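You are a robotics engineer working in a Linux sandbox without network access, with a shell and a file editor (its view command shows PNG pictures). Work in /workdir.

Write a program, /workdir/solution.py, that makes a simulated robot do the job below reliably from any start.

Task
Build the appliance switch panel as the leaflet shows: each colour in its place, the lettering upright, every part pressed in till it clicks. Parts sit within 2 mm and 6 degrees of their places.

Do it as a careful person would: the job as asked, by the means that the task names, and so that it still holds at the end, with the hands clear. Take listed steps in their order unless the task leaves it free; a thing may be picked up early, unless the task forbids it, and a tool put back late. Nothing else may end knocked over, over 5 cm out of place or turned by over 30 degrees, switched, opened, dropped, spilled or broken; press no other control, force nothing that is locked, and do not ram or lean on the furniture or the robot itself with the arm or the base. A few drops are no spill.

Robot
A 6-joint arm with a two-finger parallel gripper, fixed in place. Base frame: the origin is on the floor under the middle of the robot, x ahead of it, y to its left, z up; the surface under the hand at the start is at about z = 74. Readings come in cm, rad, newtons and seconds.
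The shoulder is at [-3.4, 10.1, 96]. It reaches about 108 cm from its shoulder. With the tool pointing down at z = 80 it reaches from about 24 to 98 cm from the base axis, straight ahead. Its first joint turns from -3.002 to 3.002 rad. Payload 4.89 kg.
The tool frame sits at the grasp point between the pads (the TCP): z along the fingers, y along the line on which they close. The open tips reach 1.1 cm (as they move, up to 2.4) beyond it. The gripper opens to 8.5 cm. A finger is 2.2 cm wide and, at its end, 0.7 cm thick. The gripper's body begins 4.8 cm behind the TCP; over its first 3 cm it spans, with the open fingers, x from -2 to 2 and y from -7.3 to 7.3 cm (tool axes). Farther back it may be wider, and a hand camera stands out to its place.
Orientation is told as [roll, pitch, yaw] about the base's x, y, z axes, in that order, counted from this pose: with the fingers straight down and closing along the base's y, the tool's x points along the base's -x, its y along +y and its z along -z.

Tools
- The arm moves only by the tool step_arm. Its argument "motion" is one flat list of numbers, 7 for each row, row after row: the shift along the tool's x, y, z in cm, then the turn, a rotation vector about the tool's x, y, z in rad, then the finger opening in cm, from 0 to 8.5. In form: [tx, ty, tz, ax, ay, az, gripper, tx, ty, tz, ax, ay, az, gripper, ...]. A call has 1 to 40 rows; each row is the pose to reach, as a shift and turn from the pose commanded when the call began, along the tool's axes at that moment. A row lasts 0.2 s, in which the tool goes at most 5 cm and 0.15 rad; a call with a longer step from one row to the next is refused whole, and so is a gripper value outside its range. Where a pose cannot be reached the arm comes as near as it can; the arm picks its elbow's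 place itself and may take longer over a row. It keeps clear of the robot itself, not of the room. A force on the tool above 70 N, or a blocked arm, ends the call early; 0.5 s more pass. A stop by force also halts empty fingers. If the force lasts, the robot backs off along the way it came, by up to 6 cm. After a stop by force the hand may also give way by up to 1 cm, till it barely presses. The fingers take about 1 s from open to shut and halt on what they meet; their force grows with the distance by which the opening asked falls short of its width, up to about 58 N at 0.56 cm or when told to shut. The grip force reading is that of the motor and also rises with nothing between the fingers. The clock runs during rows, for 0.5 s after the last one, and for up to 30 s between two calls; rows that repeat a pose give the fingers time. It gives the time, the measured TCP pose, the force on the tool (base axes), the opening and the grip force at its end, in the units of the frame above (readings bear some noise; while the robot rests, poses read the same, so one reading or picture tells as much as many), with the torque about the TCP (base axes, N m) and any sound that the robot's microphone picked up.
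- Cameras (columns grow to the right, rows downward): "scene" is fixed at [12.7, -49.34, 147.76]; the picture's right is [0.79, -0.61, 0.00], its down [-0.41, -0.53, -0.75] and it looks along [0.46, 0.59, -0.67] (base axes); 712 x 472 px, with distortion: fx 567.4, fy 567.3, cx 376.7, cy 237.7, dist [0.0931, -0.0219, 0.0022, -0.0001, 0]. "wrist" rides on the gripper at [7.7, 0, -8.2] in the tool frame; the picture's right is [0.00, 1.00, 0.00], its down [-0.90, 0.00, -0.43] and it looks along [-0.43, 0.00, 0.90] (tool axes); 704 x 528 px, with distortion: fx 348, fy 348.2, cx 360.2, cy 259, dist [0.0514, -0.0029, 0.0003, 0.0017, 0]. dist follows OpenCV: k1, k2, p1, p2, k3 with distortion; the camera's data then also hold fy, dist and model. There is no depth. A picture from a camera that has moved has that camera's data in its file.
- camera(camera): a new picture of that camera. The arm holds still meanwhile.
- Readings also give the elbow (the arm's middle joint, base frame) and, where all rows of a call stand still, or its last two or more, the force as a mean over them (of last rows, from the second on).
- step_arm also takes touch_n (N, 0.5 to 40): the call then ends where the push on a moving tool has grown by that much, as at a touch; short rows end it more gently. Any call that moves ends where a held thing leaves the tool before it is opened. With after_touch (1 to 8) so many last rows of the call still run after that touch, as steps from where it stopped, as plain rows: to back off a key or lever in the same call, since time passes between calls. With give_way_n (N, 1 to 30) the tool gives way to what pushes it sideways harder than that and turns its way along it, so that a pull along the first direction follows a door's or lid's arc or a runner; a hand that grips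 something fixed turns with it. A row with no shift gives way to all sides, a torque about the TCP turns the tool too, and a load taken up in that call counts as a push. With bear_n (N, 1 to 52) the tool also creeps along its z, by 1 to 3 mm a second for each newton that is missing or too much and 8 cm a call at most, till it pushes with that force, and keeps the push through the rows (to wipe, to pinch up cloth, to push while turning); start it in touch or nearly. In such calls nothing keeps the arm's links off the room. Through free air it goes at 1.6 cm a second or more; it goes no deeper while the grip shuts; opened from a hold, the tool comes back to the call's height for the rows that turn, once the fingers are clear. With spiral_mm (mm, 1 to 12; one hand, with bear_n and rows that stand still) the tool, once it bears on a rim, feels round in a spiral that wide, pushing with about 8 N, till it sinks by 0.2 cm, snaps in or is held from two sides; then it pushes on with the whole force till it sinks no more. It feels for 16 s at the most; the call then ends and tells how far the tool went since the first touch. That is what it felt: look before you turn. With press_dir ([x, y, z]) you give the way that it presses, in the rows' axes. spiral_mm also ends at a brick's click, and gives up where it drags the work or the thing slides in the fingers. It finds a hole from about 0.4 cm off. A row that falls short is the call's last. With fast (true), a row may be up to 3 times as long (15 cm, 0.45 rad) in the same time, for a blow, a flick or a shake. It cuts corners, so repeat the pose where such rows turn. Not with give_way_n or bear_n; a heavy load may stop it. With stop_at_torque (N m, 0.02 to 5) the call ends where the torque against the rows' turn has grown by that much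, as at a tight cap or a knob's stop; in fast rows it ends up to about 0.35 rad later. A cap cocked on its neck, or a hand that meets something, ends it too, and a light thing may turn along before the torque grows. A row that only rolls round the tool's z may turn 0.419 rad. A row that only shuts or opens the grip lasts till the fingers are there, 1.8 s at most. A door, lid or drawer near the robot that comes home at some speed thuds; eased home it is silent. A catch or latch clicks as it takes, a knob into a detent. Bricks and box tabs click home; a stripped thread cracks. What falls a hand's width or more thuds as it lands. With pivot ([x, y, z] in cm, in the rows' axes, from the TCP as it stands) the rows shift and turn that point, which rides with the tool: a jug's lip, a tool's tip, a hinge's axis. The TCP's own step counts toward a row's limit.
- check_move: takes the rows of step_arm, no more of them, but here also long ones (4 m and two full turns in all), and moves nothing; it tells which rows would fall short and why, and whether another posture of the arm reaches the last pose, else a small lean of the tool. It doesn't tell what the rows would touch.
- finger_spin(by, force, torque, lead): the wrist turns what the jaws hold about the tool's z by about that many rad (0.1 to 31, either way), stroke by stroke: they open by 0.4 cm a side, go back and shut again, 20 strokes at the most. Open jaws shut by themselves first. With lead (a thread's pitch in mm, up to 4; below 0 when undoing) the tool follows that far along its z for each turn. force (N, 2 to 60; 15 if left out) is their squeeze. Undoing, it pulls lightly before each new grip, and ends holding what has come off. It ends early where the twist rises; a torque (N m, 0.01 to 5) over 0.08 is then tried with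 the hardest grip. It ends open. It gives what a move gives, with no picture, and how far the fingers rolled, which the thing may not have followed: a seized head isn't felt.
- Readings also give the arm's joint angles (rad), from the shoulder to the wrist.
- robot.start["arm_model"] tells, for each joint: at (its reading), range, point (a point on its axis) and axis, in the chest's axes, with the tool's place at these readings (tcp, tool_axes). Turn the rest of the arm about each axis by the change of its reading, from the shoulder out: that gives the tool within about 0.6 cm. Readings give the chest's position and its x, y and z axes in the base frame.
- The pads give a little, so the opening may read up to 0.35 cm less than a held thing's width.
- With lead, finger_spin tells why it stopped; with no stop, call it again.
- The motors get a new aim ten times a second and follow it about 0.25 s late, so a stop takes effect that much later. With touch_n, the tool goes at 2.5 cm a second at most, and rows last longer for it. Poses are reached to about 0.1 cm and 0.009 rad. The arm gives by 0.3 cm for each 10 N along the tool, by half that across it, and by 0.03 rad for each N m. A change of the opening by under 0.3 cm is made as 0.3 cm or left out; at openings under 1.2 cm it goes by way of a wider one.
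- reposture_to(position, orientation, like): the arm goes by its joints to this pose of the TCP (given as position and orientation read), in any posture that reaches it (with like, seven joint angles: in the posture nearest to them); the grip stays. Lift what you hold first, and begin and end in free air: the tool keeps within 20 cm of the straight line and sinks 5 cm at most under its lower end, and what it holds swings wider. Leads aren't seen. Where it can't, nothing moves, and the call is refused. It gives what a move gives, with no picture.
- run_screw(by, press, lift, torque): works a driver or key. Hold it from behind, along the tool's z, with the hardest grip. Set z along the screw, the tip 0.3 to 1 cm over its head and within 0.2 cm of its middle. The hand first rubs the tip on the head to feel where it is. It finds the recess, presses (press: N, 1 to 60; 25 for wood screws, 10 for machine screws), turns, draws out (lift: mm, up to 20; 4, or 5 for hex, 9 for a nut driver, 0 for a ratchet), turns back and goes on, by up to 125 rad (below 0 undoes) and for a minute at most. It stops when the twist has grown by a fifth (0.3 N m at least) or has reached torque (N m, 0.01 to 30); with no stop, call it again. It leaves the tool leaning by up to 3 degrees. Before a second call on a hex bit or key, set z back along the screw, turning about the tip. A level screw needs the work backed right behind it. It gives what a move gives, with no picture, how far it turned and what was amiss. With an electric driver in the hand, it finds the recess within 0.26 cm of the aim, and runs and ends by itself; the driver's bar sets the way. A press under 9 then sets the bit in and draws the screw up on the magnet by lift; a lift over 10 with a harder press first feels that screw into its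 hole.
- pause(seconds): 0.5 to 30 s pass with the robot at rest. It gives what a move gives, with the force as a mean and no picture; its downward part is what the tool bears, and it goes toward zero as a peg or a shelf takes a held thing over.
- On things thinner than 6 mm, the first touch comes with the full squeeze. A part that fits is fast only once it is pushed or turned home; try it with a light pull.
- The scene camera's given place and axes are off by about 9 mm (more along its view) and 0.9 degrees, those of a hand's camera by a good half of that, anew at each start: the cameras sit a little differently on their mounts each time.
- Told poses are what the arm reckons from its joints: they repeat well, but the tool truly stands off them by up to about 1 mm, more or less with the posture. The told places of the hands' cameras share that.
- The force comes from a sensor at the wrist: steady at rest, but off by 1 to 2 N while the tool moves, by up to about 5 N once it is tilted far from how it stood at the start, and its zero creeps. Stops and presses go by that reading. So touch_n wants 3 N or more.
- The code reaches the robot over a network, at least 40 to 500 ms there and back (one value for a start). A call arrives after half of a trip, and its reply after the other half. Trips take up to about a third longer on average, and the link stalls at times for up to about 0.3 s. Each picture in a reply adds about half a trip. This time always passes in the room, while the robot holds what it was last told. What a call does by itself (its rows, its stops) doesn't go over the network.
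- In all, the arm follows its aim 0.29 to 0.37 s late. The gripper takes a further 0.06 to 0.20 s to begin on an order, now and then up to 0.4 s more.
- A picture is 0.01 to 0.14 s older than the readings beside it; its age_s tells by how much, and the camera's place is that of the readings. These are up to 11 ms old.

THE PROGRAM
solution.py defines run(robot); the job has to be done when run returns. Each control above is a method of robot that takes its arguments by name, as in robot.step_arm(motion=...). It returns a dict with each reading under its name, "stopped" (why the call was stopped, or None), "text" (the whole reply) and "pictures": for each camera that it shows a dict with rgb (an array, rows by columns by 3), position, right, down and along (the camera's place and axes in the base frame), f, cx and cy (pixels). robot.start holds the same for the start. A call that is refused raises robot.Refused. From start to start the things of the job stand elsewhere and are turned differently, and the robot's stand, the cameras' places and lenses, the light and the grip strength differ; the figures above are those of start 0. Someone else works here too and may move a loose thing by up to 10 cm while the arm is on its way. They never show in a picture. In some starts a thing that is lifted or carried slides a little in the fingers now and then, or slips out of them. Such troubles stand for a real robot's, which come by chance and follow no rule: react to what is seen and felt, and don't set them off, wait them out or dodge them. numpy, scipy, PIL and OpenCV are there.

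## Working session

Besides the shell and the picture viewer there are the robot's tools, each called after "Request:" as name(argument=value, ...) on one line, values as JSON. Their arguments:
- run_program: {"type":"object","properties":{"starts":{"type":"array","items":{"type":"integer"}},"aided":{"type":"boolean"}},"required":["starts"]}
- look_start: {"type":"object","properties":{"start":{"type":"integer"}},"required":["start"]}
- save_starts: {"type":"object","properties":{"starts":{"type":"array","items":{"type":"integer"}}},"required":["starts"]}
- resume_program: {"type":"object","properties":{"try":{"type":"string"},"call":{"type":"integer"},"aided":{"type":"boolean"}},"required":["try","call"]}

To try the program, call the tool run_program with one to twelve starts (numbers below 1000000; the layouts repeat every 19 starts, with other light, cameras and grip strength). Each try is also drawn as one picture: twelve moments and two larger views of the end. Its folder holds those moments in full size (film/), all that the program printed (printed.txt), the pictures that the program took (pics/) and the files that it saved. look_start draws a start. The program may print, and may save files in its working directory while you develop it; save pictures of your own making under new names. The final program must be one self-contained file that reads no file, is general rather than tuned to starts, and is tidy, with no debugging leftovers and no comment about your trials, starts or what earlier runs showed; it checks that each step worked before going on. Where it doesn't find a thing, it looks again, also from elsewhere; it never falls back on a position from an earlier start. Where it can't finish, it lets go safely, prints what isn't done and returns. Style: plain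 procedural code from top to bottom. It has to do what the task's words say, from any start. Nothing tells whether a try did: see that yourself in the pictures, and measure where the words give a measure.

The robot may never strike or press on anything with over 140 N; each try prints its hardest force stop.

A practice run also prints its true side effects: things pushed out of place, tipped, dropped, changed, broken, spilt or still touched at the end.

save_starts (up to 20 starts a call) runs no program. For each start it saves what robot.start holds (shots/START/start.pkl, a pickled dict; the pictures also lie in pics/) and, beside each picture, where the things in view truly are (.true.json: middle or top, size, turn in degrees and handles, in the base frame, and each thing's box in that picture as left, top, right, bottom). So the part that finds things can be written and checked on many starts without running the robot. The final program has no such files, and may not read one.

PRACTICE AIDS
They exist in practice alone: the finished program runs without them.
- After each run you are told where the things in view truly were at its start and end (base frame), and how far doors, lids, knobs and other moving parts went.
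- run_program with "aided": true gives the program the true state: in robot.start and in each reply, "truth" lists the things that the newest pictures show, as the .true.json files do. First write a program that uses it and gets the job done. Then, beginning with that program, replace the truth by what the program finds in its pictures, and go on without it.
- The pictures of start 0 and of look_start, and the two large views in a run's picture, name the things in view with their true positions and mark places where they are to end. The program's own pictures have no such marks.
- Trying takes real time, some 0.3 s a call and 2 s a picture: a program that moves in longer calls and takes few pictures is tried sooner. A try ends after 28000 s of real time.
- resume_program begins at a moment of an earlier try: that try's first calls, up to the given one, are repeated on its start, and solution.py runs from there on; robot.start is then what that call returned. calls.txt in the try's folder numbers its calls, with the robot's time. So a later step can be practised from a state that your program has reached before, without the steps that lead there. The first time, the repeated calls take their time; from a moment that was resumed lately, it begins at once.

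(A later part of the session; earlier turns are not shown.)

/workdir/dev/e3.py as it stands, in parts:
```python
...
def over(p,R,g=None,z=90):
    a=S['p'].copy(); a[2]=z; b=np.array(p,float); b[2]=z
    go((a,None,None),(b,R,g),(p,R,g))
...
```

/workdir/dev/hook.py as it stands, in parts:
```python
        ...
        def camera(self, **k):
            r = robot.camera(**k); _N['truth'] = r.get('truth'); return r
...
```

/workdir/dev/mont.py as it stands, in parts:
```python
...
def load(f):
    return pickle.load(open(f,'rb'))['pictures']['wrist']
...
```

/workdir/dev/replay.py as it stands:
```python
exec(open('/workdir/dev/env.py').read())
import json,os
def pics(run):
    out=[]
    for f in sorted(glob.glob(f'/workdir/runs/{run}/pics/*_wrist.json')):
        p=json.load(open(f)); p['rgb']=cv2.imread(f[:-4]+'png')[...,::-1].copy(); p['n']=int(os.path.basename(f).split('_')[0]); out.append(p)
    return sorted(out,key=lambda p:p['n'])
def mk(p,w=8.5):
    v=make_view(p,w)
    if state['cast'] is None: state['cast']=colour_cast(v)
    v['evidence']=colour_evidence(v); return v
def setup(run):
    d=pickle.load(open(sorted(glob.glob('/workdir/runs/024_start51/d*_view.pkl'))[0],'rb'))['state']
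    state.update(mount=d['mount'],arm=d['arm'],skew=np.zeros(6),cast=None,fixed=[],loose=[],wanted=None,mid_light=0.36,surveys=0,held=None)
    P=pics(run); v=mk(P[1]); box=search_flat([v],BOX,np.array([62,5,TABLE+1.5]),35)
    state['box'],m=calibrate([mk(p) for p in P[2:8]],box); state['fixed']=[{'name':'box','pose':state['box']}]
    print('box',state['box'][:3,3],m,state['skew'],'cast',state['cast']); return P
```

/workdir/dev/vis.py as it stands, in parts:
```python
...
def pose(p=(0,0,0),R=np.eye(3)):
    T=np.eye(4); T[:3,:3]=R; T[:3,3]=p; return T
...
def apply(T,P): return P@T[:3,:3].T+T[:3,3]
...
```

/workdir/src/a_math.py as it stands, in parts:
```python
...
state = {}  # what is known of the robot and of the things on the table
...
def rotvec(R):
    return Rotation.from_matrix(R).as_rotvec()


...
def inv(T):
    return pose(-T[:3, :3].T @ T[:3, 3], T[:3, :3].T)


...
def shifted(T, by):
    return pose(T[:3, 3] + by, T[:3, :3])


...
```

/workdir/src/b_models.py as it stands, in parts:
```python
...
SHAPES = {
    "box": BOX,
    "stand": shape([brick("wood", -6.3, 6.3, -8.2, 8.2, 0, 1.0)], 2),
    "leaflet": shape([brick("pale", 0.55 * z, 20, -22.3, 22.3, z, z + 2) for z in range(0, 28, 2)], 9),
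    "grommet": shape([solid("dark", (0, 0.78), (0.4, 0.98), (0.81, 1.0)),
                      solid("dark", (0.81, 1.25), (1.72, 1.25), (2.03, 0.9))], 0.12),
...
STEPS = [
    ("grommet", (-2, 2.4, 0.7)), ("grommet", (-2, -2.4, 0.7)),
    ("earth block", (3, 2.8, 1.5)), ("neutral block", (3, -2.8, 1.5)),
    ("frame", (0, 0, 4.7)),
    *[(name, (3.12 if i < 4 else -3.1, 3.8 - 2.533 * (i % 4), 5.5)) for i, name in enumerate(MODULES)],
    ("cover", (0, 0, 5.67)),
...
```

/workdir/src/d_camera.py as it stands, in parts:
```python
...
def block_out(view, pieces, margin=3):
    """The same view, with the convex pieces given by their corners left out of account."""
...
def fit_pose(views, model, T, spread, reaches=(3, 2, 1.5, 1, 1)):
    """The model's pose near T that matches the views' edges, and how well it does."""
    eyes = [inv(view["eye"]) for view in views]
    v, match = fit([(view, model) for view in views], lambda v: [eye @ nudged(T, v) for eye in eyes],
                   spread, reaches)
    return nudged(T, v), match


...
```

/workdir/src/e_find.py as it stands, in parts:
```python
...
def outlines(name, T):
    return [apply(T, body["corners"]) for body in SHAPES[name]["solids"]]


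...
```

View /tmp/hidden_c.png

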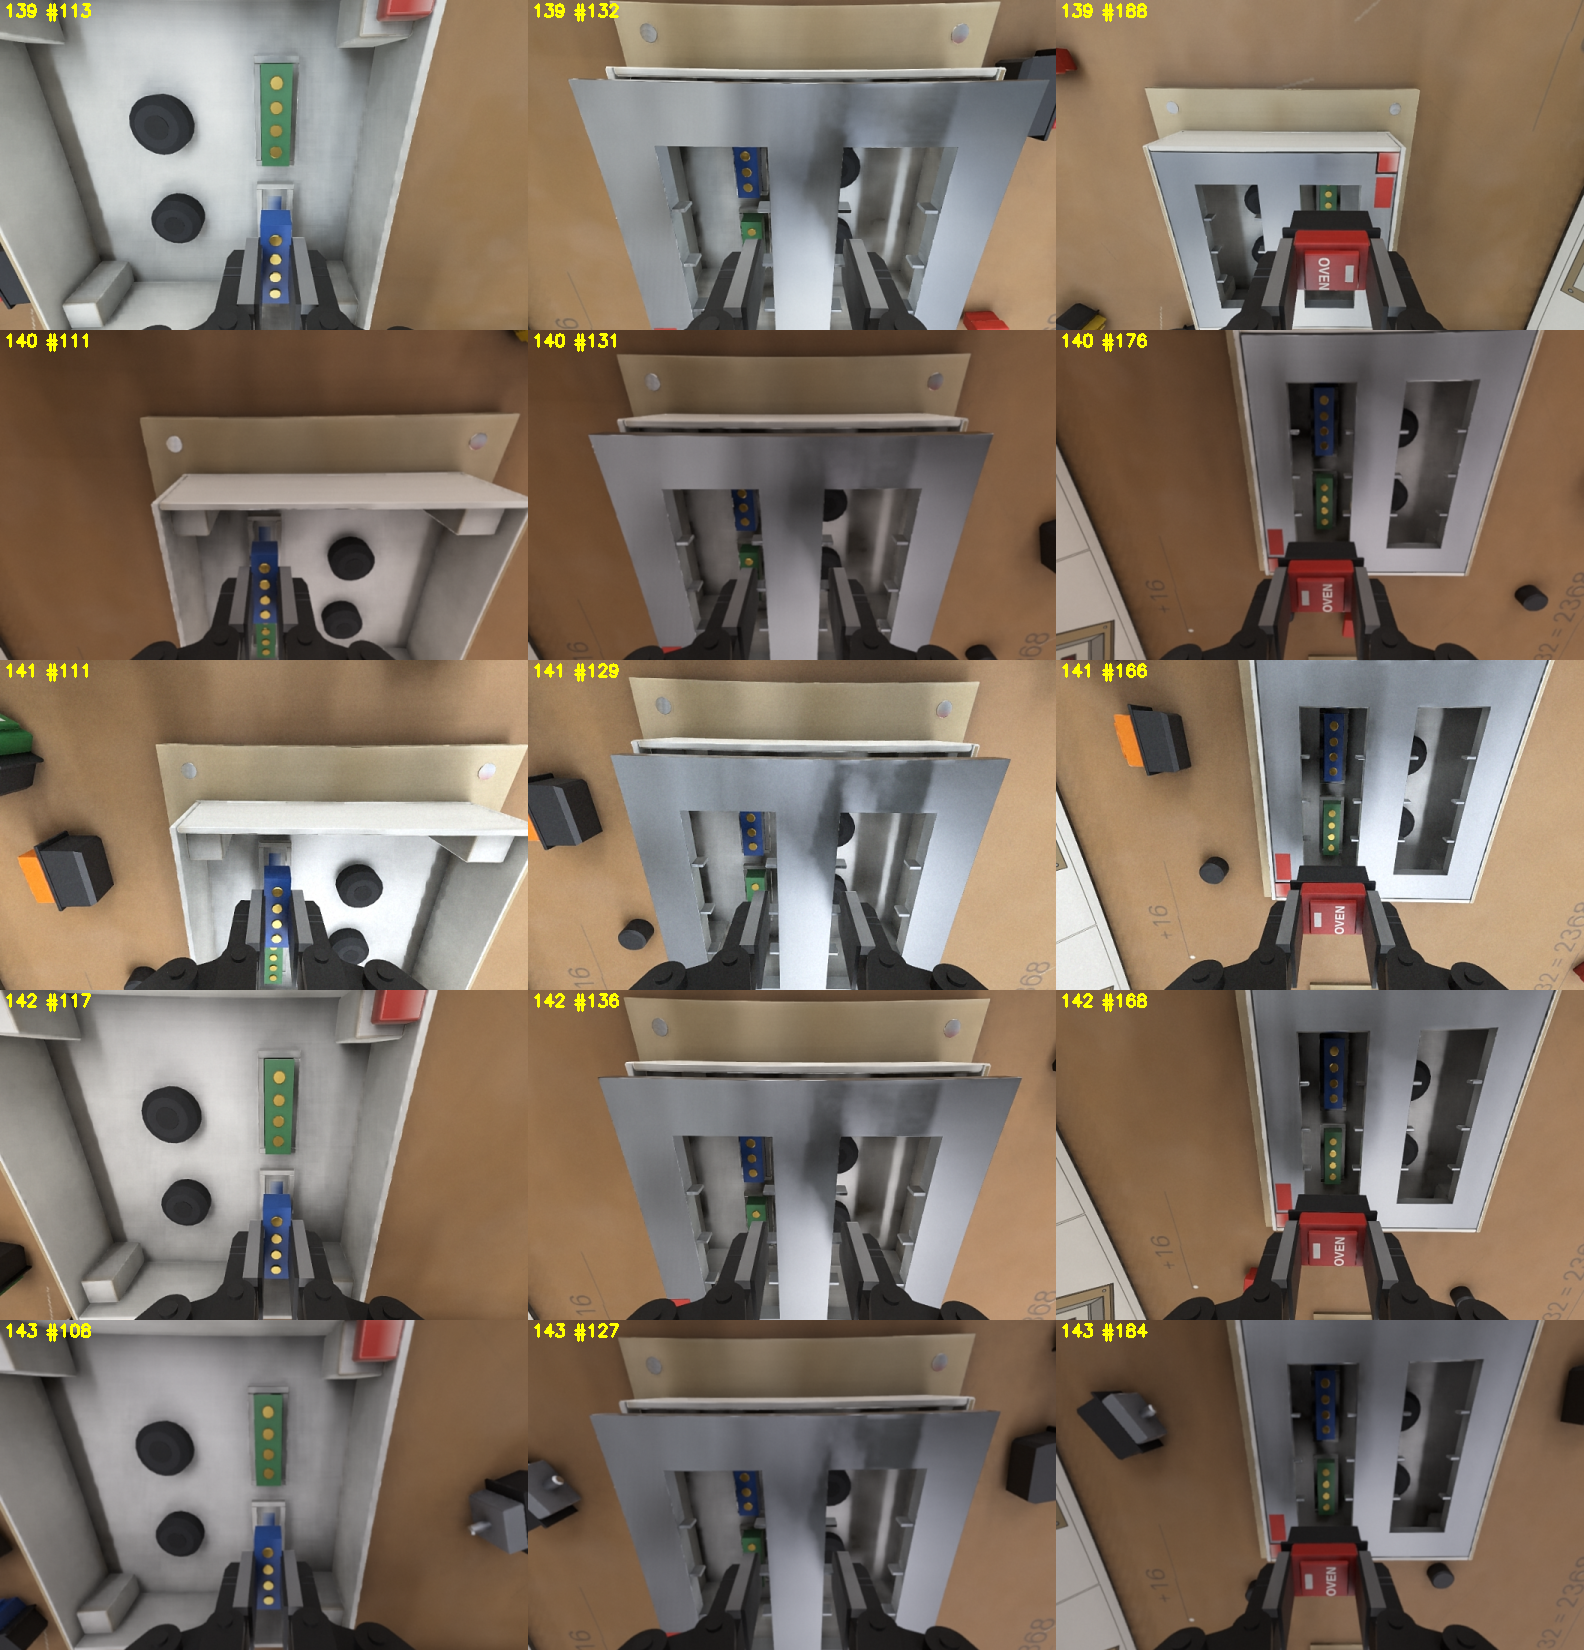

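View /tmp/hidden_d.png

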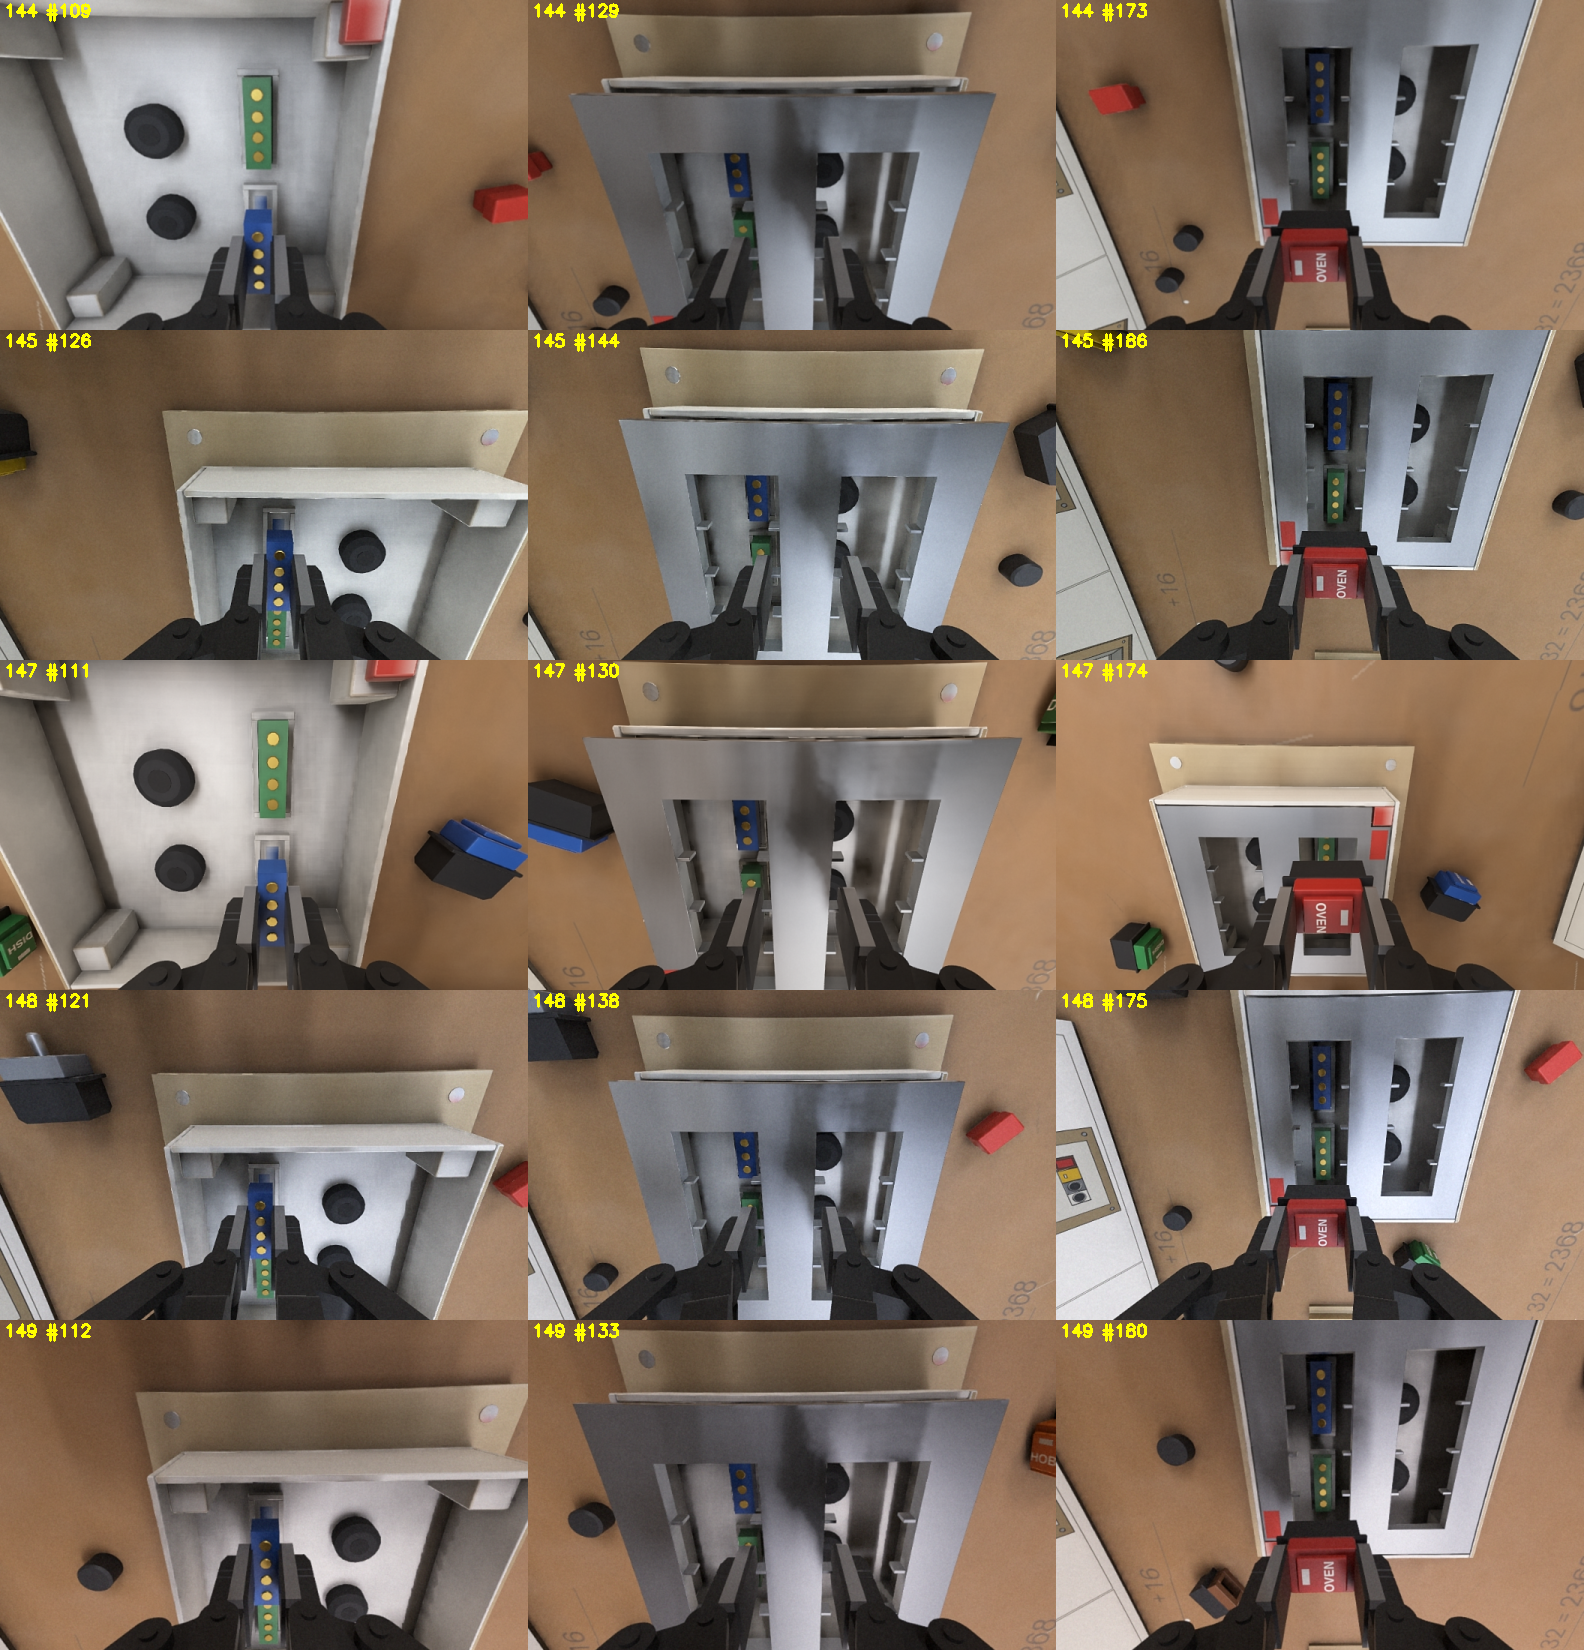

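```bash
cd /workdir && cat > /tmp/meas.py <<'EOF'
exec(open('/workdir/dev/replay.py').read())
import io,contextlib
for s in (139,140,141,142,143,144,145,147,148,149):
    with contextlib.redirect_stdout(io.StringIO()): P=setup(f'034_start{s}')
    box=state['box']; _,over,_=pickle.load(open(f'/tmp/over_{s}.pkl','rb'))
    byn={p['n']:p for p in P}
    frame_at=box@pose((0,0,4.7))
    views=[]
    v=mk(byn[over[3][0]],1.2); early=block_out(v,outlines('neutral block',box@pose((3,-2.8,4.0))),8)
    v=mk(byn[over[2][0]],1.2); first=block_out(v,outlines('earth block',box@pose((3,2.8,4.0))),8)
    v=mk(byn[over[4][0]],3.5); views.append(block_out(v,outlines('frame',shifted(frame_at,2.2*Z)),8))
    for n,l in [(n,l) for n,l in over[4:] if l[0]>2][:1]:
        v=mk(byn[n],3.0); v=block_out(v,outlines('frame',frame_at),3); views.append(block_out(v,outlines('oven',box@pose((3.12,3.8,10.3))),8))
    out=[]
    for i,(name,home) in enumerate(STEPS[:4]):
        vs=views+([early] if i<3 else [])+([first] if i<2 else [])
        T,m=fit_pose(vs,SHAPES[name],box@pose(home),[0.3,0.3,0.3,0.02,0.02,0.1])
        top=np.array([0,0,1.4]); d=apply(inv(box),apply(T,top))-home-top
        out.append(f"{name[:7]} {np.round(d*10,1)} {0 if i<2 else np.degrees(rotvec((inv(box)@T)[:3,:3])[2]):.1f}deg m{m:.2f}")
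    print(s,' | '.join(out))
    seq=[]
    for p in P[8:]:
        cam=pose(p['position'],np.c_[p['right'],p['down'],p['along']]); l=apply(inv(box),(cam@inv(state['mount']))[:3,3])
        inb=abs(l[0])<6 and abs(l[1])<6
        seq.append('H' if inb and l[2]<14 else 'g' if l[2]<6.5 else '.')
    print('   ',''.join(seq))
EOF
python3 /tmp/meas.py
```

```text
139 grommet [-0.1  0.1 -0. ] 0.0deg m0.88 | grommet [-0.2 -0.1 -0.2] 0.0deg m0.85 | earth b [0.  0.  0.9] 0.3deg m0.87 | neutral [-0.  -0.1  0.9] -0.0deg m0.92
    .........gH.gH.gH.gH.gH...gH..gH..gH..gH..gH...gH..gH...gH.gH.gH.gH.gHTraceback (most recent call last):
  File "/tmp/meas.py", line 4, in <module>
    with contextlib.redirect_stdout(io.StringIO()): P=setup(f'034_start{s}')
                                                      ~~~~~^^^^^^^^^^^^^^^^^
  File "<string>", line 15, in setup
  File "/workdir/src/e_find.py", line 177, in search_flat
    rough = max(map(trial, np.arange(*turns, 6)), key=first)[1]
            ~~~^^^^^^^^^^^^^^^^^^^^^^^^^^^^^^^^^^^^^^^^^^^^^
TypeError: 'dict' object is not callable
```

```bash
cd /workdir && sed -i 's/first=block_out/earliest=block_out/; s/\[first\]/[earliest]/' /tmp/meas.py && python3 /tmp/meas.py; sed -n 1543,1558p solution.py
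```

```text
139 grommet [-0.1  0.1 -0. ] 0.0deg m0.88 | grommet [-0.2 -0.1 -0.2] 0.0deg m0.85 | earth b [0.  0.  0.9] 0.3deg m0.87 | neutral [-0.  -0.1  0.9] -0.0deg m0.92
    .........gH.gH.gH.gH.gH...gH..gH..gH..gH..gH...gH..gH...gH.gH.gH.gH.gH
140 grommet [ 0.  -0.3  0.9] 0.0deg m0.78 | grommet [-0.  -0.1  0.6] 0.0deg m0.79 | earth b [-0.2 -0.4  2.1] 0.0deg m0.87 | neutral [-0.2 -0.   1.4] -0.2deg m0.96
    .........gH.gH.gH.gH.gH...gH..gH..gH..gH..gH..gH...gH..gH.gH.gH.gH.gH
141 grommet [-0.1 -0.1  0.7] 0.0deg m0.87 | grommet [ 0.2 -0.3  0.7] 0.0deg m0.86 | earth b [ 0.3 -1.2  2.7] -0.4deg m0.92 | neutral [ 0.2 -0.5  1.1] 0.5deg m0.92
    .........gH.gH.gH.gH.gHH..gH...gH.....gH..gH..gH..gH..gH..gH.g.gH.gHH.gH.gH
142 grommet [-0.   0.2  0.1] 0.0deg m0.92 | grommet [-0.1 -0.  -0. ] 0.0deg m0.85 | earth b [0.1 0.2 0.3] 0.1deg m0.81 | neutral [-0.2  0.   0.6] 0.1deg m0.97
    .........gH.gH.gH.gH.gH..gH...gH..gH..gH..gH..gH..gH..gH.gH.gH.gH.gHH
143 grommet [-0.1  0.1  0.1] 0.0deg m0.79 | grommet [-0.3 -0.3 -0.4] 0.0deg m0.70 | earth b [ 0. -0. -0.] 0.3deg m0.89 | neutral [-0.  -0.5  1.4] 0.2deg m0.96
    .........gH.gH.gH.gH.gH...gH...gH..gH..gH..gH...gH..gH..gH.gH.gH.gH.gHH
144 grommet [-0.1 -0.   0.2] 0.0deg m0.87 | grommet [-0.2 -0.2 -0.1] 0.0deg m0.81 | earth b [-0.1  0.   0.7] 0.1deg m0.86 | neutral [-0.1 -0.1  0.3] -0.3deg m0.98
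    .........gH.gH.gH.gH.gH..gH..gH..gH..gH..gH...gH..gH..gH.gH.gH.gH.gH
145 grommet [-0.1  0.1  0.5] 0.0deg m0.89 | grommet [-0.3  0.1 -0.1] 0.0deg m0.93 | earth b [-0.2 -0.3  1.6] -0.5deg m0.94 | neutral [-0.3  0.1  0.5] -0.1deg m0.93
    .........gH.gH..gH.gH.gH..gH..gH...gH..gH..gH..gH...gH..gH.gH.gH.gH.gH
147 grommet [0.1 0.  0.6] 0.0deg m0.92 | grommet [0.2 0.1 0.5] 0.0deg m0.88 | earth b [-0.   0.   0.9] 0.3deg m0.83 | neutral [0.2 0.4 0.8] 0.1deg m0.85
    .........gH.gH.gH.gH.gH..gH..gH..gH...gH..gH..gH..gH..gH.gH.gH.gH.gH
148 grommet [-0.3  0.3  0.3] 0.0deg m0.93 | grommet [-0.2  0.2  0.2] 0.0deg m0.95 | earth b [0.1 0.3 0.4] 0.3deg m0.90 | neutral [0.  0.2 1.1] -0.1deg m0.99
    ...........gH.gH.gH.gH.gHH..gH..gH..gH..gH...gH..gH..gH..gH.gH.gHH.gHH.gH
149 grommet [0.1 0.1 0.2] 0.0deg m0.89 | grommet [-0.  -0.1 -0. ] 0.0deg m0.84 | earth b [ 0.3 -0.7  1.8] -0.1deg m0.89 | neutral [ 0.2 -0.3  1.5] 0.2deg m0.97
    .........gH.gH.gH.gH.gH..gH...gH..gH..gH..gH..gH....gH...gH.g......gHH.gH.gH
def put_down(rest):
    """Sets the held part down on a free spot of the table."""
    shunned, width = [], state["reply"]["width"]
    while len(shunned) < 4:
        tool = landing(rest, shunned)
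        travel(shifted(tool, 4.5 * Z))
        check_hold(width)
        feel_down(shifted(tool, -0.3 * Z), force=4, fine=0.2)
        check_hold(width)
        if state["tool"][2, 3] < tool[2, 3] + 0.8:
            break
        shunned.append(tool[:3, 3])
        rise(4)
    state["loose"].append(release(1.4))
```

```bash
cd /workdir && python3 - <<'EOF'
import pickle,glob,os
for s in (140,141,149,143):
    _,over,_=pickle.load(open(f'/tmp/over_{s}.pkl','rb'))
    n=[n for n,l in over[4:] if l[0]>2][0]
    ns=sorted(int(os.path.basename(f).split('_')[0]) for f in glob.glob(f'runs/034_start{s}/pics/*_wrist.json'))[1:]
    cams=[l for l in open(f'runs/034_start{s}/calls.txt') if 'camera' in l]
    print(s,len(ns),len(cams),cams[ns.index(n)].strip())
EOF
cmp solution.py dev/keep/final_v3.py && cat > solution.py <<'EOF'
def run(robot):
    truth = robot.camera(camera="wrist")["truth"]
    for thing in (truth if isinstance(truth, list) else [truth]):
        if any(word in str(thing) for word in ("block", "grommet", "box", "frame")):
            print(str(thing)[:3000])
EOF
```

```text
140 76 76 146 311.1 s camera
141 82 82 137 277.0 s camera
149 83 83 150 317.5 s camera
143 78 78 153 349.9 s camera
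```

Request:
resume_program(try="034_start141", call=137, aided=true)

```text
start 141: the program ran to its end; ended at 277 s after 1 calls; force stops 0; side effects: grid oven is still touched; picture: runs/035_start141/film.png
truly, at the start (base frame, cm): cable grommet middle [44.8, -3.7, 75.0], turned -37.0 degrees; cable grommet middle [62.6, 44.7, 75.0], turned 138.0 degrees; earth terminal block middle [74.6, 3.2, 74.7], turned 154.0 degrees; neutral terminal block middle [76.4, 35.2, 74.7], turned -154.0 degrees; grid frame middle [61.5, 31.0, 75.6], turned -90.0 degrees; oven switch module middle [43.6, -40.1, 75.2], turned 168.0 degrees; hob switch module middle [77.8, -1.9, 75.2], turned 179.0 degrees; fridge switch module middle [41.6, -16.0, 75.2], turned 31.0 degrees; dishwasher switch module middle [80.0, -8.7, 75.2], turned 59.0 degrees; dimmer module middle [71.9, -36.9, 75.2], turned -102.0 degrees; fan module middle [66.3, -23.2, 75.2], turned -179.0 degrees; microwave switch module middle [48.3, -12.5, 75.2], turned 21.0 degrees; fuse module middle [59.0, -15.7, 75.2], turned 25.0 degrees; cover plate middle [78.5, -22.0, 75.6], turned -90.0 degrees; fuse carrier middle [38.4, 19.8, 74.9], turned -28.0 degrees; control knob middle [75.8, 8.6, 74.7], turned -113.0 degrees
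truly, at the end (base frame, cm): cable grommet middle [60.5, 3.4, 75.7], turned 49.0 degrees; cable grommet middle [60.5, -1.4, 75.7], turned -153.0 degrees; earth terminal block middle [65.5, 3.8, 76.2], turned 90.0 degrees; neutral terminal block middle [65.5, -1.8, 76.2], turned -90.0 degrees; grid frame middle [62.5, 1.0, 79.1], turned -90.0 degrees; oven switch module middle [65.5, 4.9, 84.0], turned -90.0 degrees; hob switch module middle [77.8, -1.9, 75.2], turned 179.0 degrees; fridge switch module middle [41.6, -16.0, 75.2], turned 31.0 degrees; dishwasher switch module middle [80.0, -8.7, 75.2], turned 59.0 degrees; dimmer module middle [71.9, -36.9, 75.2], turned -102.0 degrees; fan module middle [66.3, -23.2, 75.2], turned -179.0 degrees; microwave switch module middle [48.3, -12.5, 75.2], turned 21.0 degrees; fuse module middle [59.0, -15.7, 75.2], turned 25.0 degrees; cover plate middle [78.5, -22.0, 75.6], turned -90.0 degrees; fuse carrier middle [38.4, 19.8, 74.9], turned -28.0 degrees; control knob middle [75.8, 8.6, 74.7], turned -113.0 degrees
{'name': 'cable grommet', 'centre': [60.5, 3.4, 75.7], 'size': [2.5, 2.5, 2.0], 'yaw': 49.0, 'tilt': 0, 'foot_top_z': [74.7, 76.7]}
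{'name': 'cable grommet', 'centre': [60.5, -1.4, 75.7], 'size': [2.5, 2.5, 2.0], 'yaw': -153.0, 'tilt': 0, 'foot_top_z': [74.7, 76.7]}
{'name': 'earth terminal block', 'centre': [65.5, 3.8, 76.2], 'size': [4.0, 1.2, 1.4], 'yaw': 90.0, 'tilt': 0, 'foot_top_z': [75.5, 76.9]}
{'name': 'neutral terminal block', 'centre': [65.5, -1.8, 76.2], 'size': [4.0, 1.2, 1.4], 'yaw': -90.0, 'tilt': 0, 'foot_top_z': [75.5, 76.9]}
{'name': 'grid frame', 'centre': [62.5, 1.0, 79.1], 'size': [13.9, 13.9, 0.8], 'yaw': -90.0, 'tilt': 0, 'foot_top_z': [78.7, 79.5]}
```

Request:
resume_program(try="034_start140", call=146, aided=true)

```text
start 140: the program ran to its end; ended at 312 s after 1 calls; force stops 0; side effects: grid oven is still touched; picture: runs/036_start140/film.png
truly, at the start (base frame, cm): cable grommet middle [87.5, 33.2, 75.0], turned 7.0 degrees; cable grommet middle [87.2, 1.4, 75.0], turned 159.0 degrees; earth terminal block middle [86.5, 10.3, 74.7], turned 9.0 degrees; neutral terminal block middle [87.2, 37.3, 74.7], turned 14.0 degrees; grid frame middle [71.5, 36.0, 75.6], turned -90.0 degrees; oven switch module middle [92.9, -32.9, 75.2], turned 128.0 degrees; hob switch module middle [53.1, 7.2, 75.2], turned 23.0 degrees; fridge switch module middle [62.5, -32.7, 75.2], turned -124.0 degrees; dishwasher switch module middle [50.5, -23.0, 75.2], turned 145.0 degrees; dimmer module middle [70.8, -22.5, 75.2], turned -7.0 degrees; fan module middle [55.7, -11.0, 75.2], turned -143.0 degrees; microwave switch module middle [63.9, -8.8, 75.2], turned -127.0 degrees; fuse module middle [82.4, -32.6, 75.2], turned 7.0 degrees; cover plate middle [88.5, -17.0, 75.6], turned -90.0 degrees; fuse carrier middle [72.9, 22.6, 74.9], turned -4.0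 degrees; control knob middle [55.8, 19.4, 74.7], turned 28.0 degrees
truly, at the end (base frame, cm): cable grommet middle [70.5, 3.6, 75.7], turned -33.0 degrees; cable grommet middle [70.5, 8.4, 75.7], turned -121.0 degrees; earth terminal block middle [75.5, 8.8, 76.2], turned 90.0 degrees; neutral terminal block middle [75.5, 3.2, 76.2], turned 90.0 degrees; grid frame middle [72.5, 6.0, 79.1], turned -90.0 degrees; oven switch module middle [75.6, 9.8, 84.0], turned -90.0 degrees; hob switch module middle [53.1, 7.2, 75.2], turned 23.0 degrees; fridge switch module middle [62.5, -32.7, 75.2], turned -124.0 degrees; dishwasher switch module middle [50.5, -23.0, 75.2], turned 145.0 degrees; dimmer module middle [70.8, -22.5, 75.2], turned -7.0 degrees; fan module middle [55.7, -11.0, 75.2], turned -143.0 degrees; microwave switch module middle [63.9, -8.8, 75.2], turned -127.0 degrees; fuse module middle [82.4, -32.6, 75.2], turned 7.0 degrees; cover plate middle [88.5, -17.0, 75.6], turned -90.0 degrees; fuse carrier middle [72.9, 22.6, 74.9], turned -4.0 degrees; control knob middle [55.8, 19.4, 74.7], turned 28.0 degrees
{'name': 'cable grommet', 'centre': [70.5, 3.6, 75.7], 'size': [2.5, 2.5, 2.0], 'yaw': -33.0, 'tilt': 0, 'foot_top_z': [74.7, 76.7]}
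{'name': 'cable grommet', 'centre': [70.5, 8.4, 75.7], 'size': [2.5, 2.5, 2.0], 'yaw': -121.0, 'tilt': 0, 'foot_top_z': [74.7, 76.7]}
{'name': 'earth terminal block', 'centre': [75.5, 8.8, 76.2], 'size': [4.0, 1.2, 1.4], 'yaw': 90.0, 'tilt': 0, 'foot_top_z': [75.5, 76.9]}
{'name': 'neutral terminal block', 'centre': [75.5, 3.2, 76.2], 'size': [4.0, 1.2, 1.4], 'yaw': 90.0, 'tilt': 0, 'foot_top_z': [75.5, 76.9]}
{'name': 'grid frame', 'centre': [72.5, 6.0, 79.1], 'size': [13.9, 13.9, 0.8], 'yaw': -90.0, 'tilt': 0, 'foot_top_z': [78.7, 79.5]}
```

```bash
cd /workdir && cp dev/keep/final_v3.py solution.py && md5sum solution.py runs/034_start139/solution.py runs/034_start149/solution.py && python3 -m py_compile solution.py && python3 - <<'EOF'
import glob,os,cv2,numpy as np
def between(s,a,b):
    ns=sorted(int(os.path.basename(f).split('_')[0]) for f in glob.glob(f'runs/034_start{s}/pics/*_wrist.json'))
    t=[]
    for n in [n for n in ns if a<n<=b][:5]:
        im=cv2.resize(cv2.imread(f'runs/034_start{s}/pics/{n:03d}_wrist.png'),(352,264),interpolation=cv2.INTER_AREA)
        cv2.putText(im,f"{s} #{n}",(4,16),0,0.55,(0,255,255),2); t.append(im)
    return np.hstack((t+[np.zeros((264,352,3),np.uint8)]*5)[:5])
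cv2.imwrite('/tmp/odd.png',np.vstack([between(141,436,465),between(141,214,269),between(145,71,106),between(149,360,396),between(148,36,63)]))
EOF
python3 - <<'EOF'
for s in (139,140,141,142,143,144,145,147,148,149):
    gaps=[];k=0
    for l in open(f'/workdir/runs/034_start{s}/calls.txt'):
        if 'camera' in l: gaps.append(k);k=0
        else:k+=1
    print(s,' '.join(map(str,gaps[15:])))
EOF
```

```text
dd2aa61ccfc7fbcc425530f6366a8442  solution.py
dd2aa61ccfc7fbcc425530f6366a8442  runs/034_start139/solution.py
dd2aa61ccfc7fbcc425530f6366a8442  runs/034_start149/solution.py
139 1 3 3 9 3 3 7 3 3 7 3 3 7 3 3 18 10 10 3 3 11 10 3 3 11 10 3 3 11 10 3 3 12 10 3 3 11 10 10 3 3 10 10 3 3 10 10 10 3 3 11 3 3 12 3 3 6 3 3 7 3 3
140 1 3 3 7 3 3 7 3 3 9 3 3 8 3 3 8 10 10 3 3 11 10 3 3 12 10 3 3 11 10 3 3 12 10 3 3 12 10 3 3 12 10 10 3 3 11 10 3 3 11 3 3 12 3 3 7 3 3 8 3 3
141 1 3 3 7 3 3 7 3 3 8 3 3 7 3 3 3 8 10 3 3 11 10 10 3 3 11 6 1 10 10 3 3 12 10 3 3 11 10 3 3 11 10 3 3 12 10 3 3 11 10 3 3 10 3 4 3 3 11 3 3 3 7 3 3 9 3 3
142 1 3 3 9 3 3 8 3 3 9 3 3 7 3 3 8 10 3 3 13 10 10 3 3 11 10 3 3 10 10 3 3 10 10 3 3 12 10 3 3 12 10 3 3 11 10 3 3 11 3 3 12 3 3 7 3 3 8 3 3 3
143 1 3 3 7 3 3 6 3 3 7 3 3 7 3 3 19 10 10 3 3 12 10 10 3 3 11 10 3 3 11 10 3 3 12 10 3 3 10 10 10 3 3 10 10 3 3 11 10 3 3 11 3 3 11 3 3 7 3 3 8 3 3 3
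144 1 3 3 6 3 3 7 3 3 7 3 3 8 3 3 19 10 3 3 11 10 3 3 10 10 3 3 10 10 3 3 12 10 3 3 12 10 10 3 3 8 10 3 3 11 10 3 3 12 3 3 11 3 3 7 3 3 7 3 3
145 1 3 3 7 3 3 9 10 3 3 8 3 3 7 3 3 17 10 3 3 11 10 3 3 10 10 10 3 3 12 10 3 3 11 10 3 3 12 10 3 3 12 10 10 3 3 12 10 3 3 11 3 3 12 3 3 7 3 3 8 3 3
147 1 3 3 7 3 3 7 3 3 8 3 3 7 3 3 18 10 3 3 11 10 3 3 11 10 3 3 11 10 10 3 3 11 10 3 3 12 10 3 3 11 10 3 3 11 10 3 3 11 3 3 12 3 3 8 3 3 8 3 3
148 1 6 1 3 3 7 3 3 7 3 3 8 3 3 6 3 3 3 8 10 3 3 12 10 3 3 12 10 3 3 10 10 3 3 11 10 10 3 3 12 10 3 3 12 10 3 3 11 10 3 3 10 3 3 12 3 3 3 9 3 3 3 6 3 3
149 1 3 3 6 3 3 9 3 3 9 3 3 9 3 3 21 10 3 3 12 10 10 3 3 11 10 3 3 11 10 3 3 11 10 3 3 11 10 3 3 12 8 1 1 3 3 11 10 10 3 3 10 3 5 1 1 1 1 10 3 3 3 6 3 3 8 3 3
```

View /tmp/odd.png

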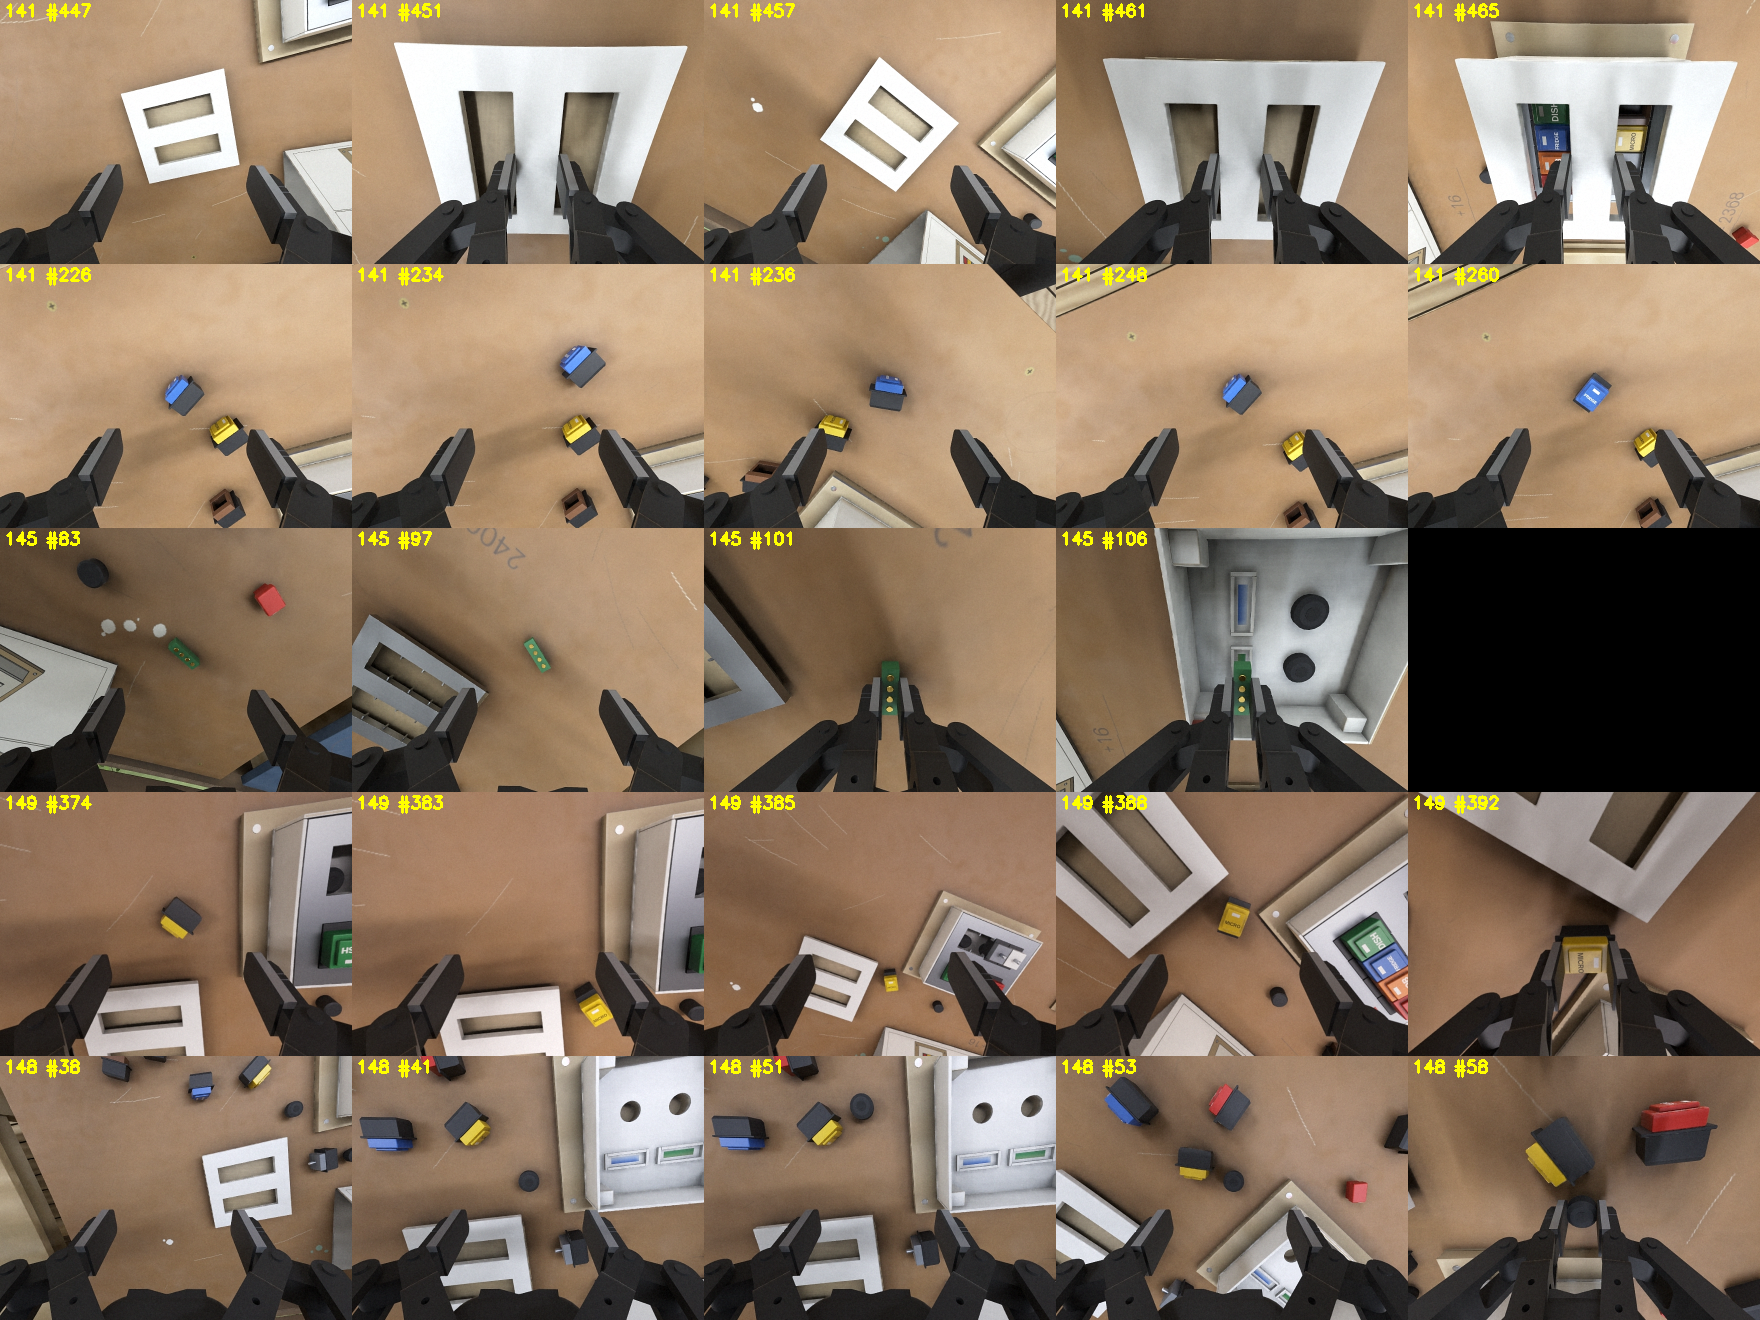

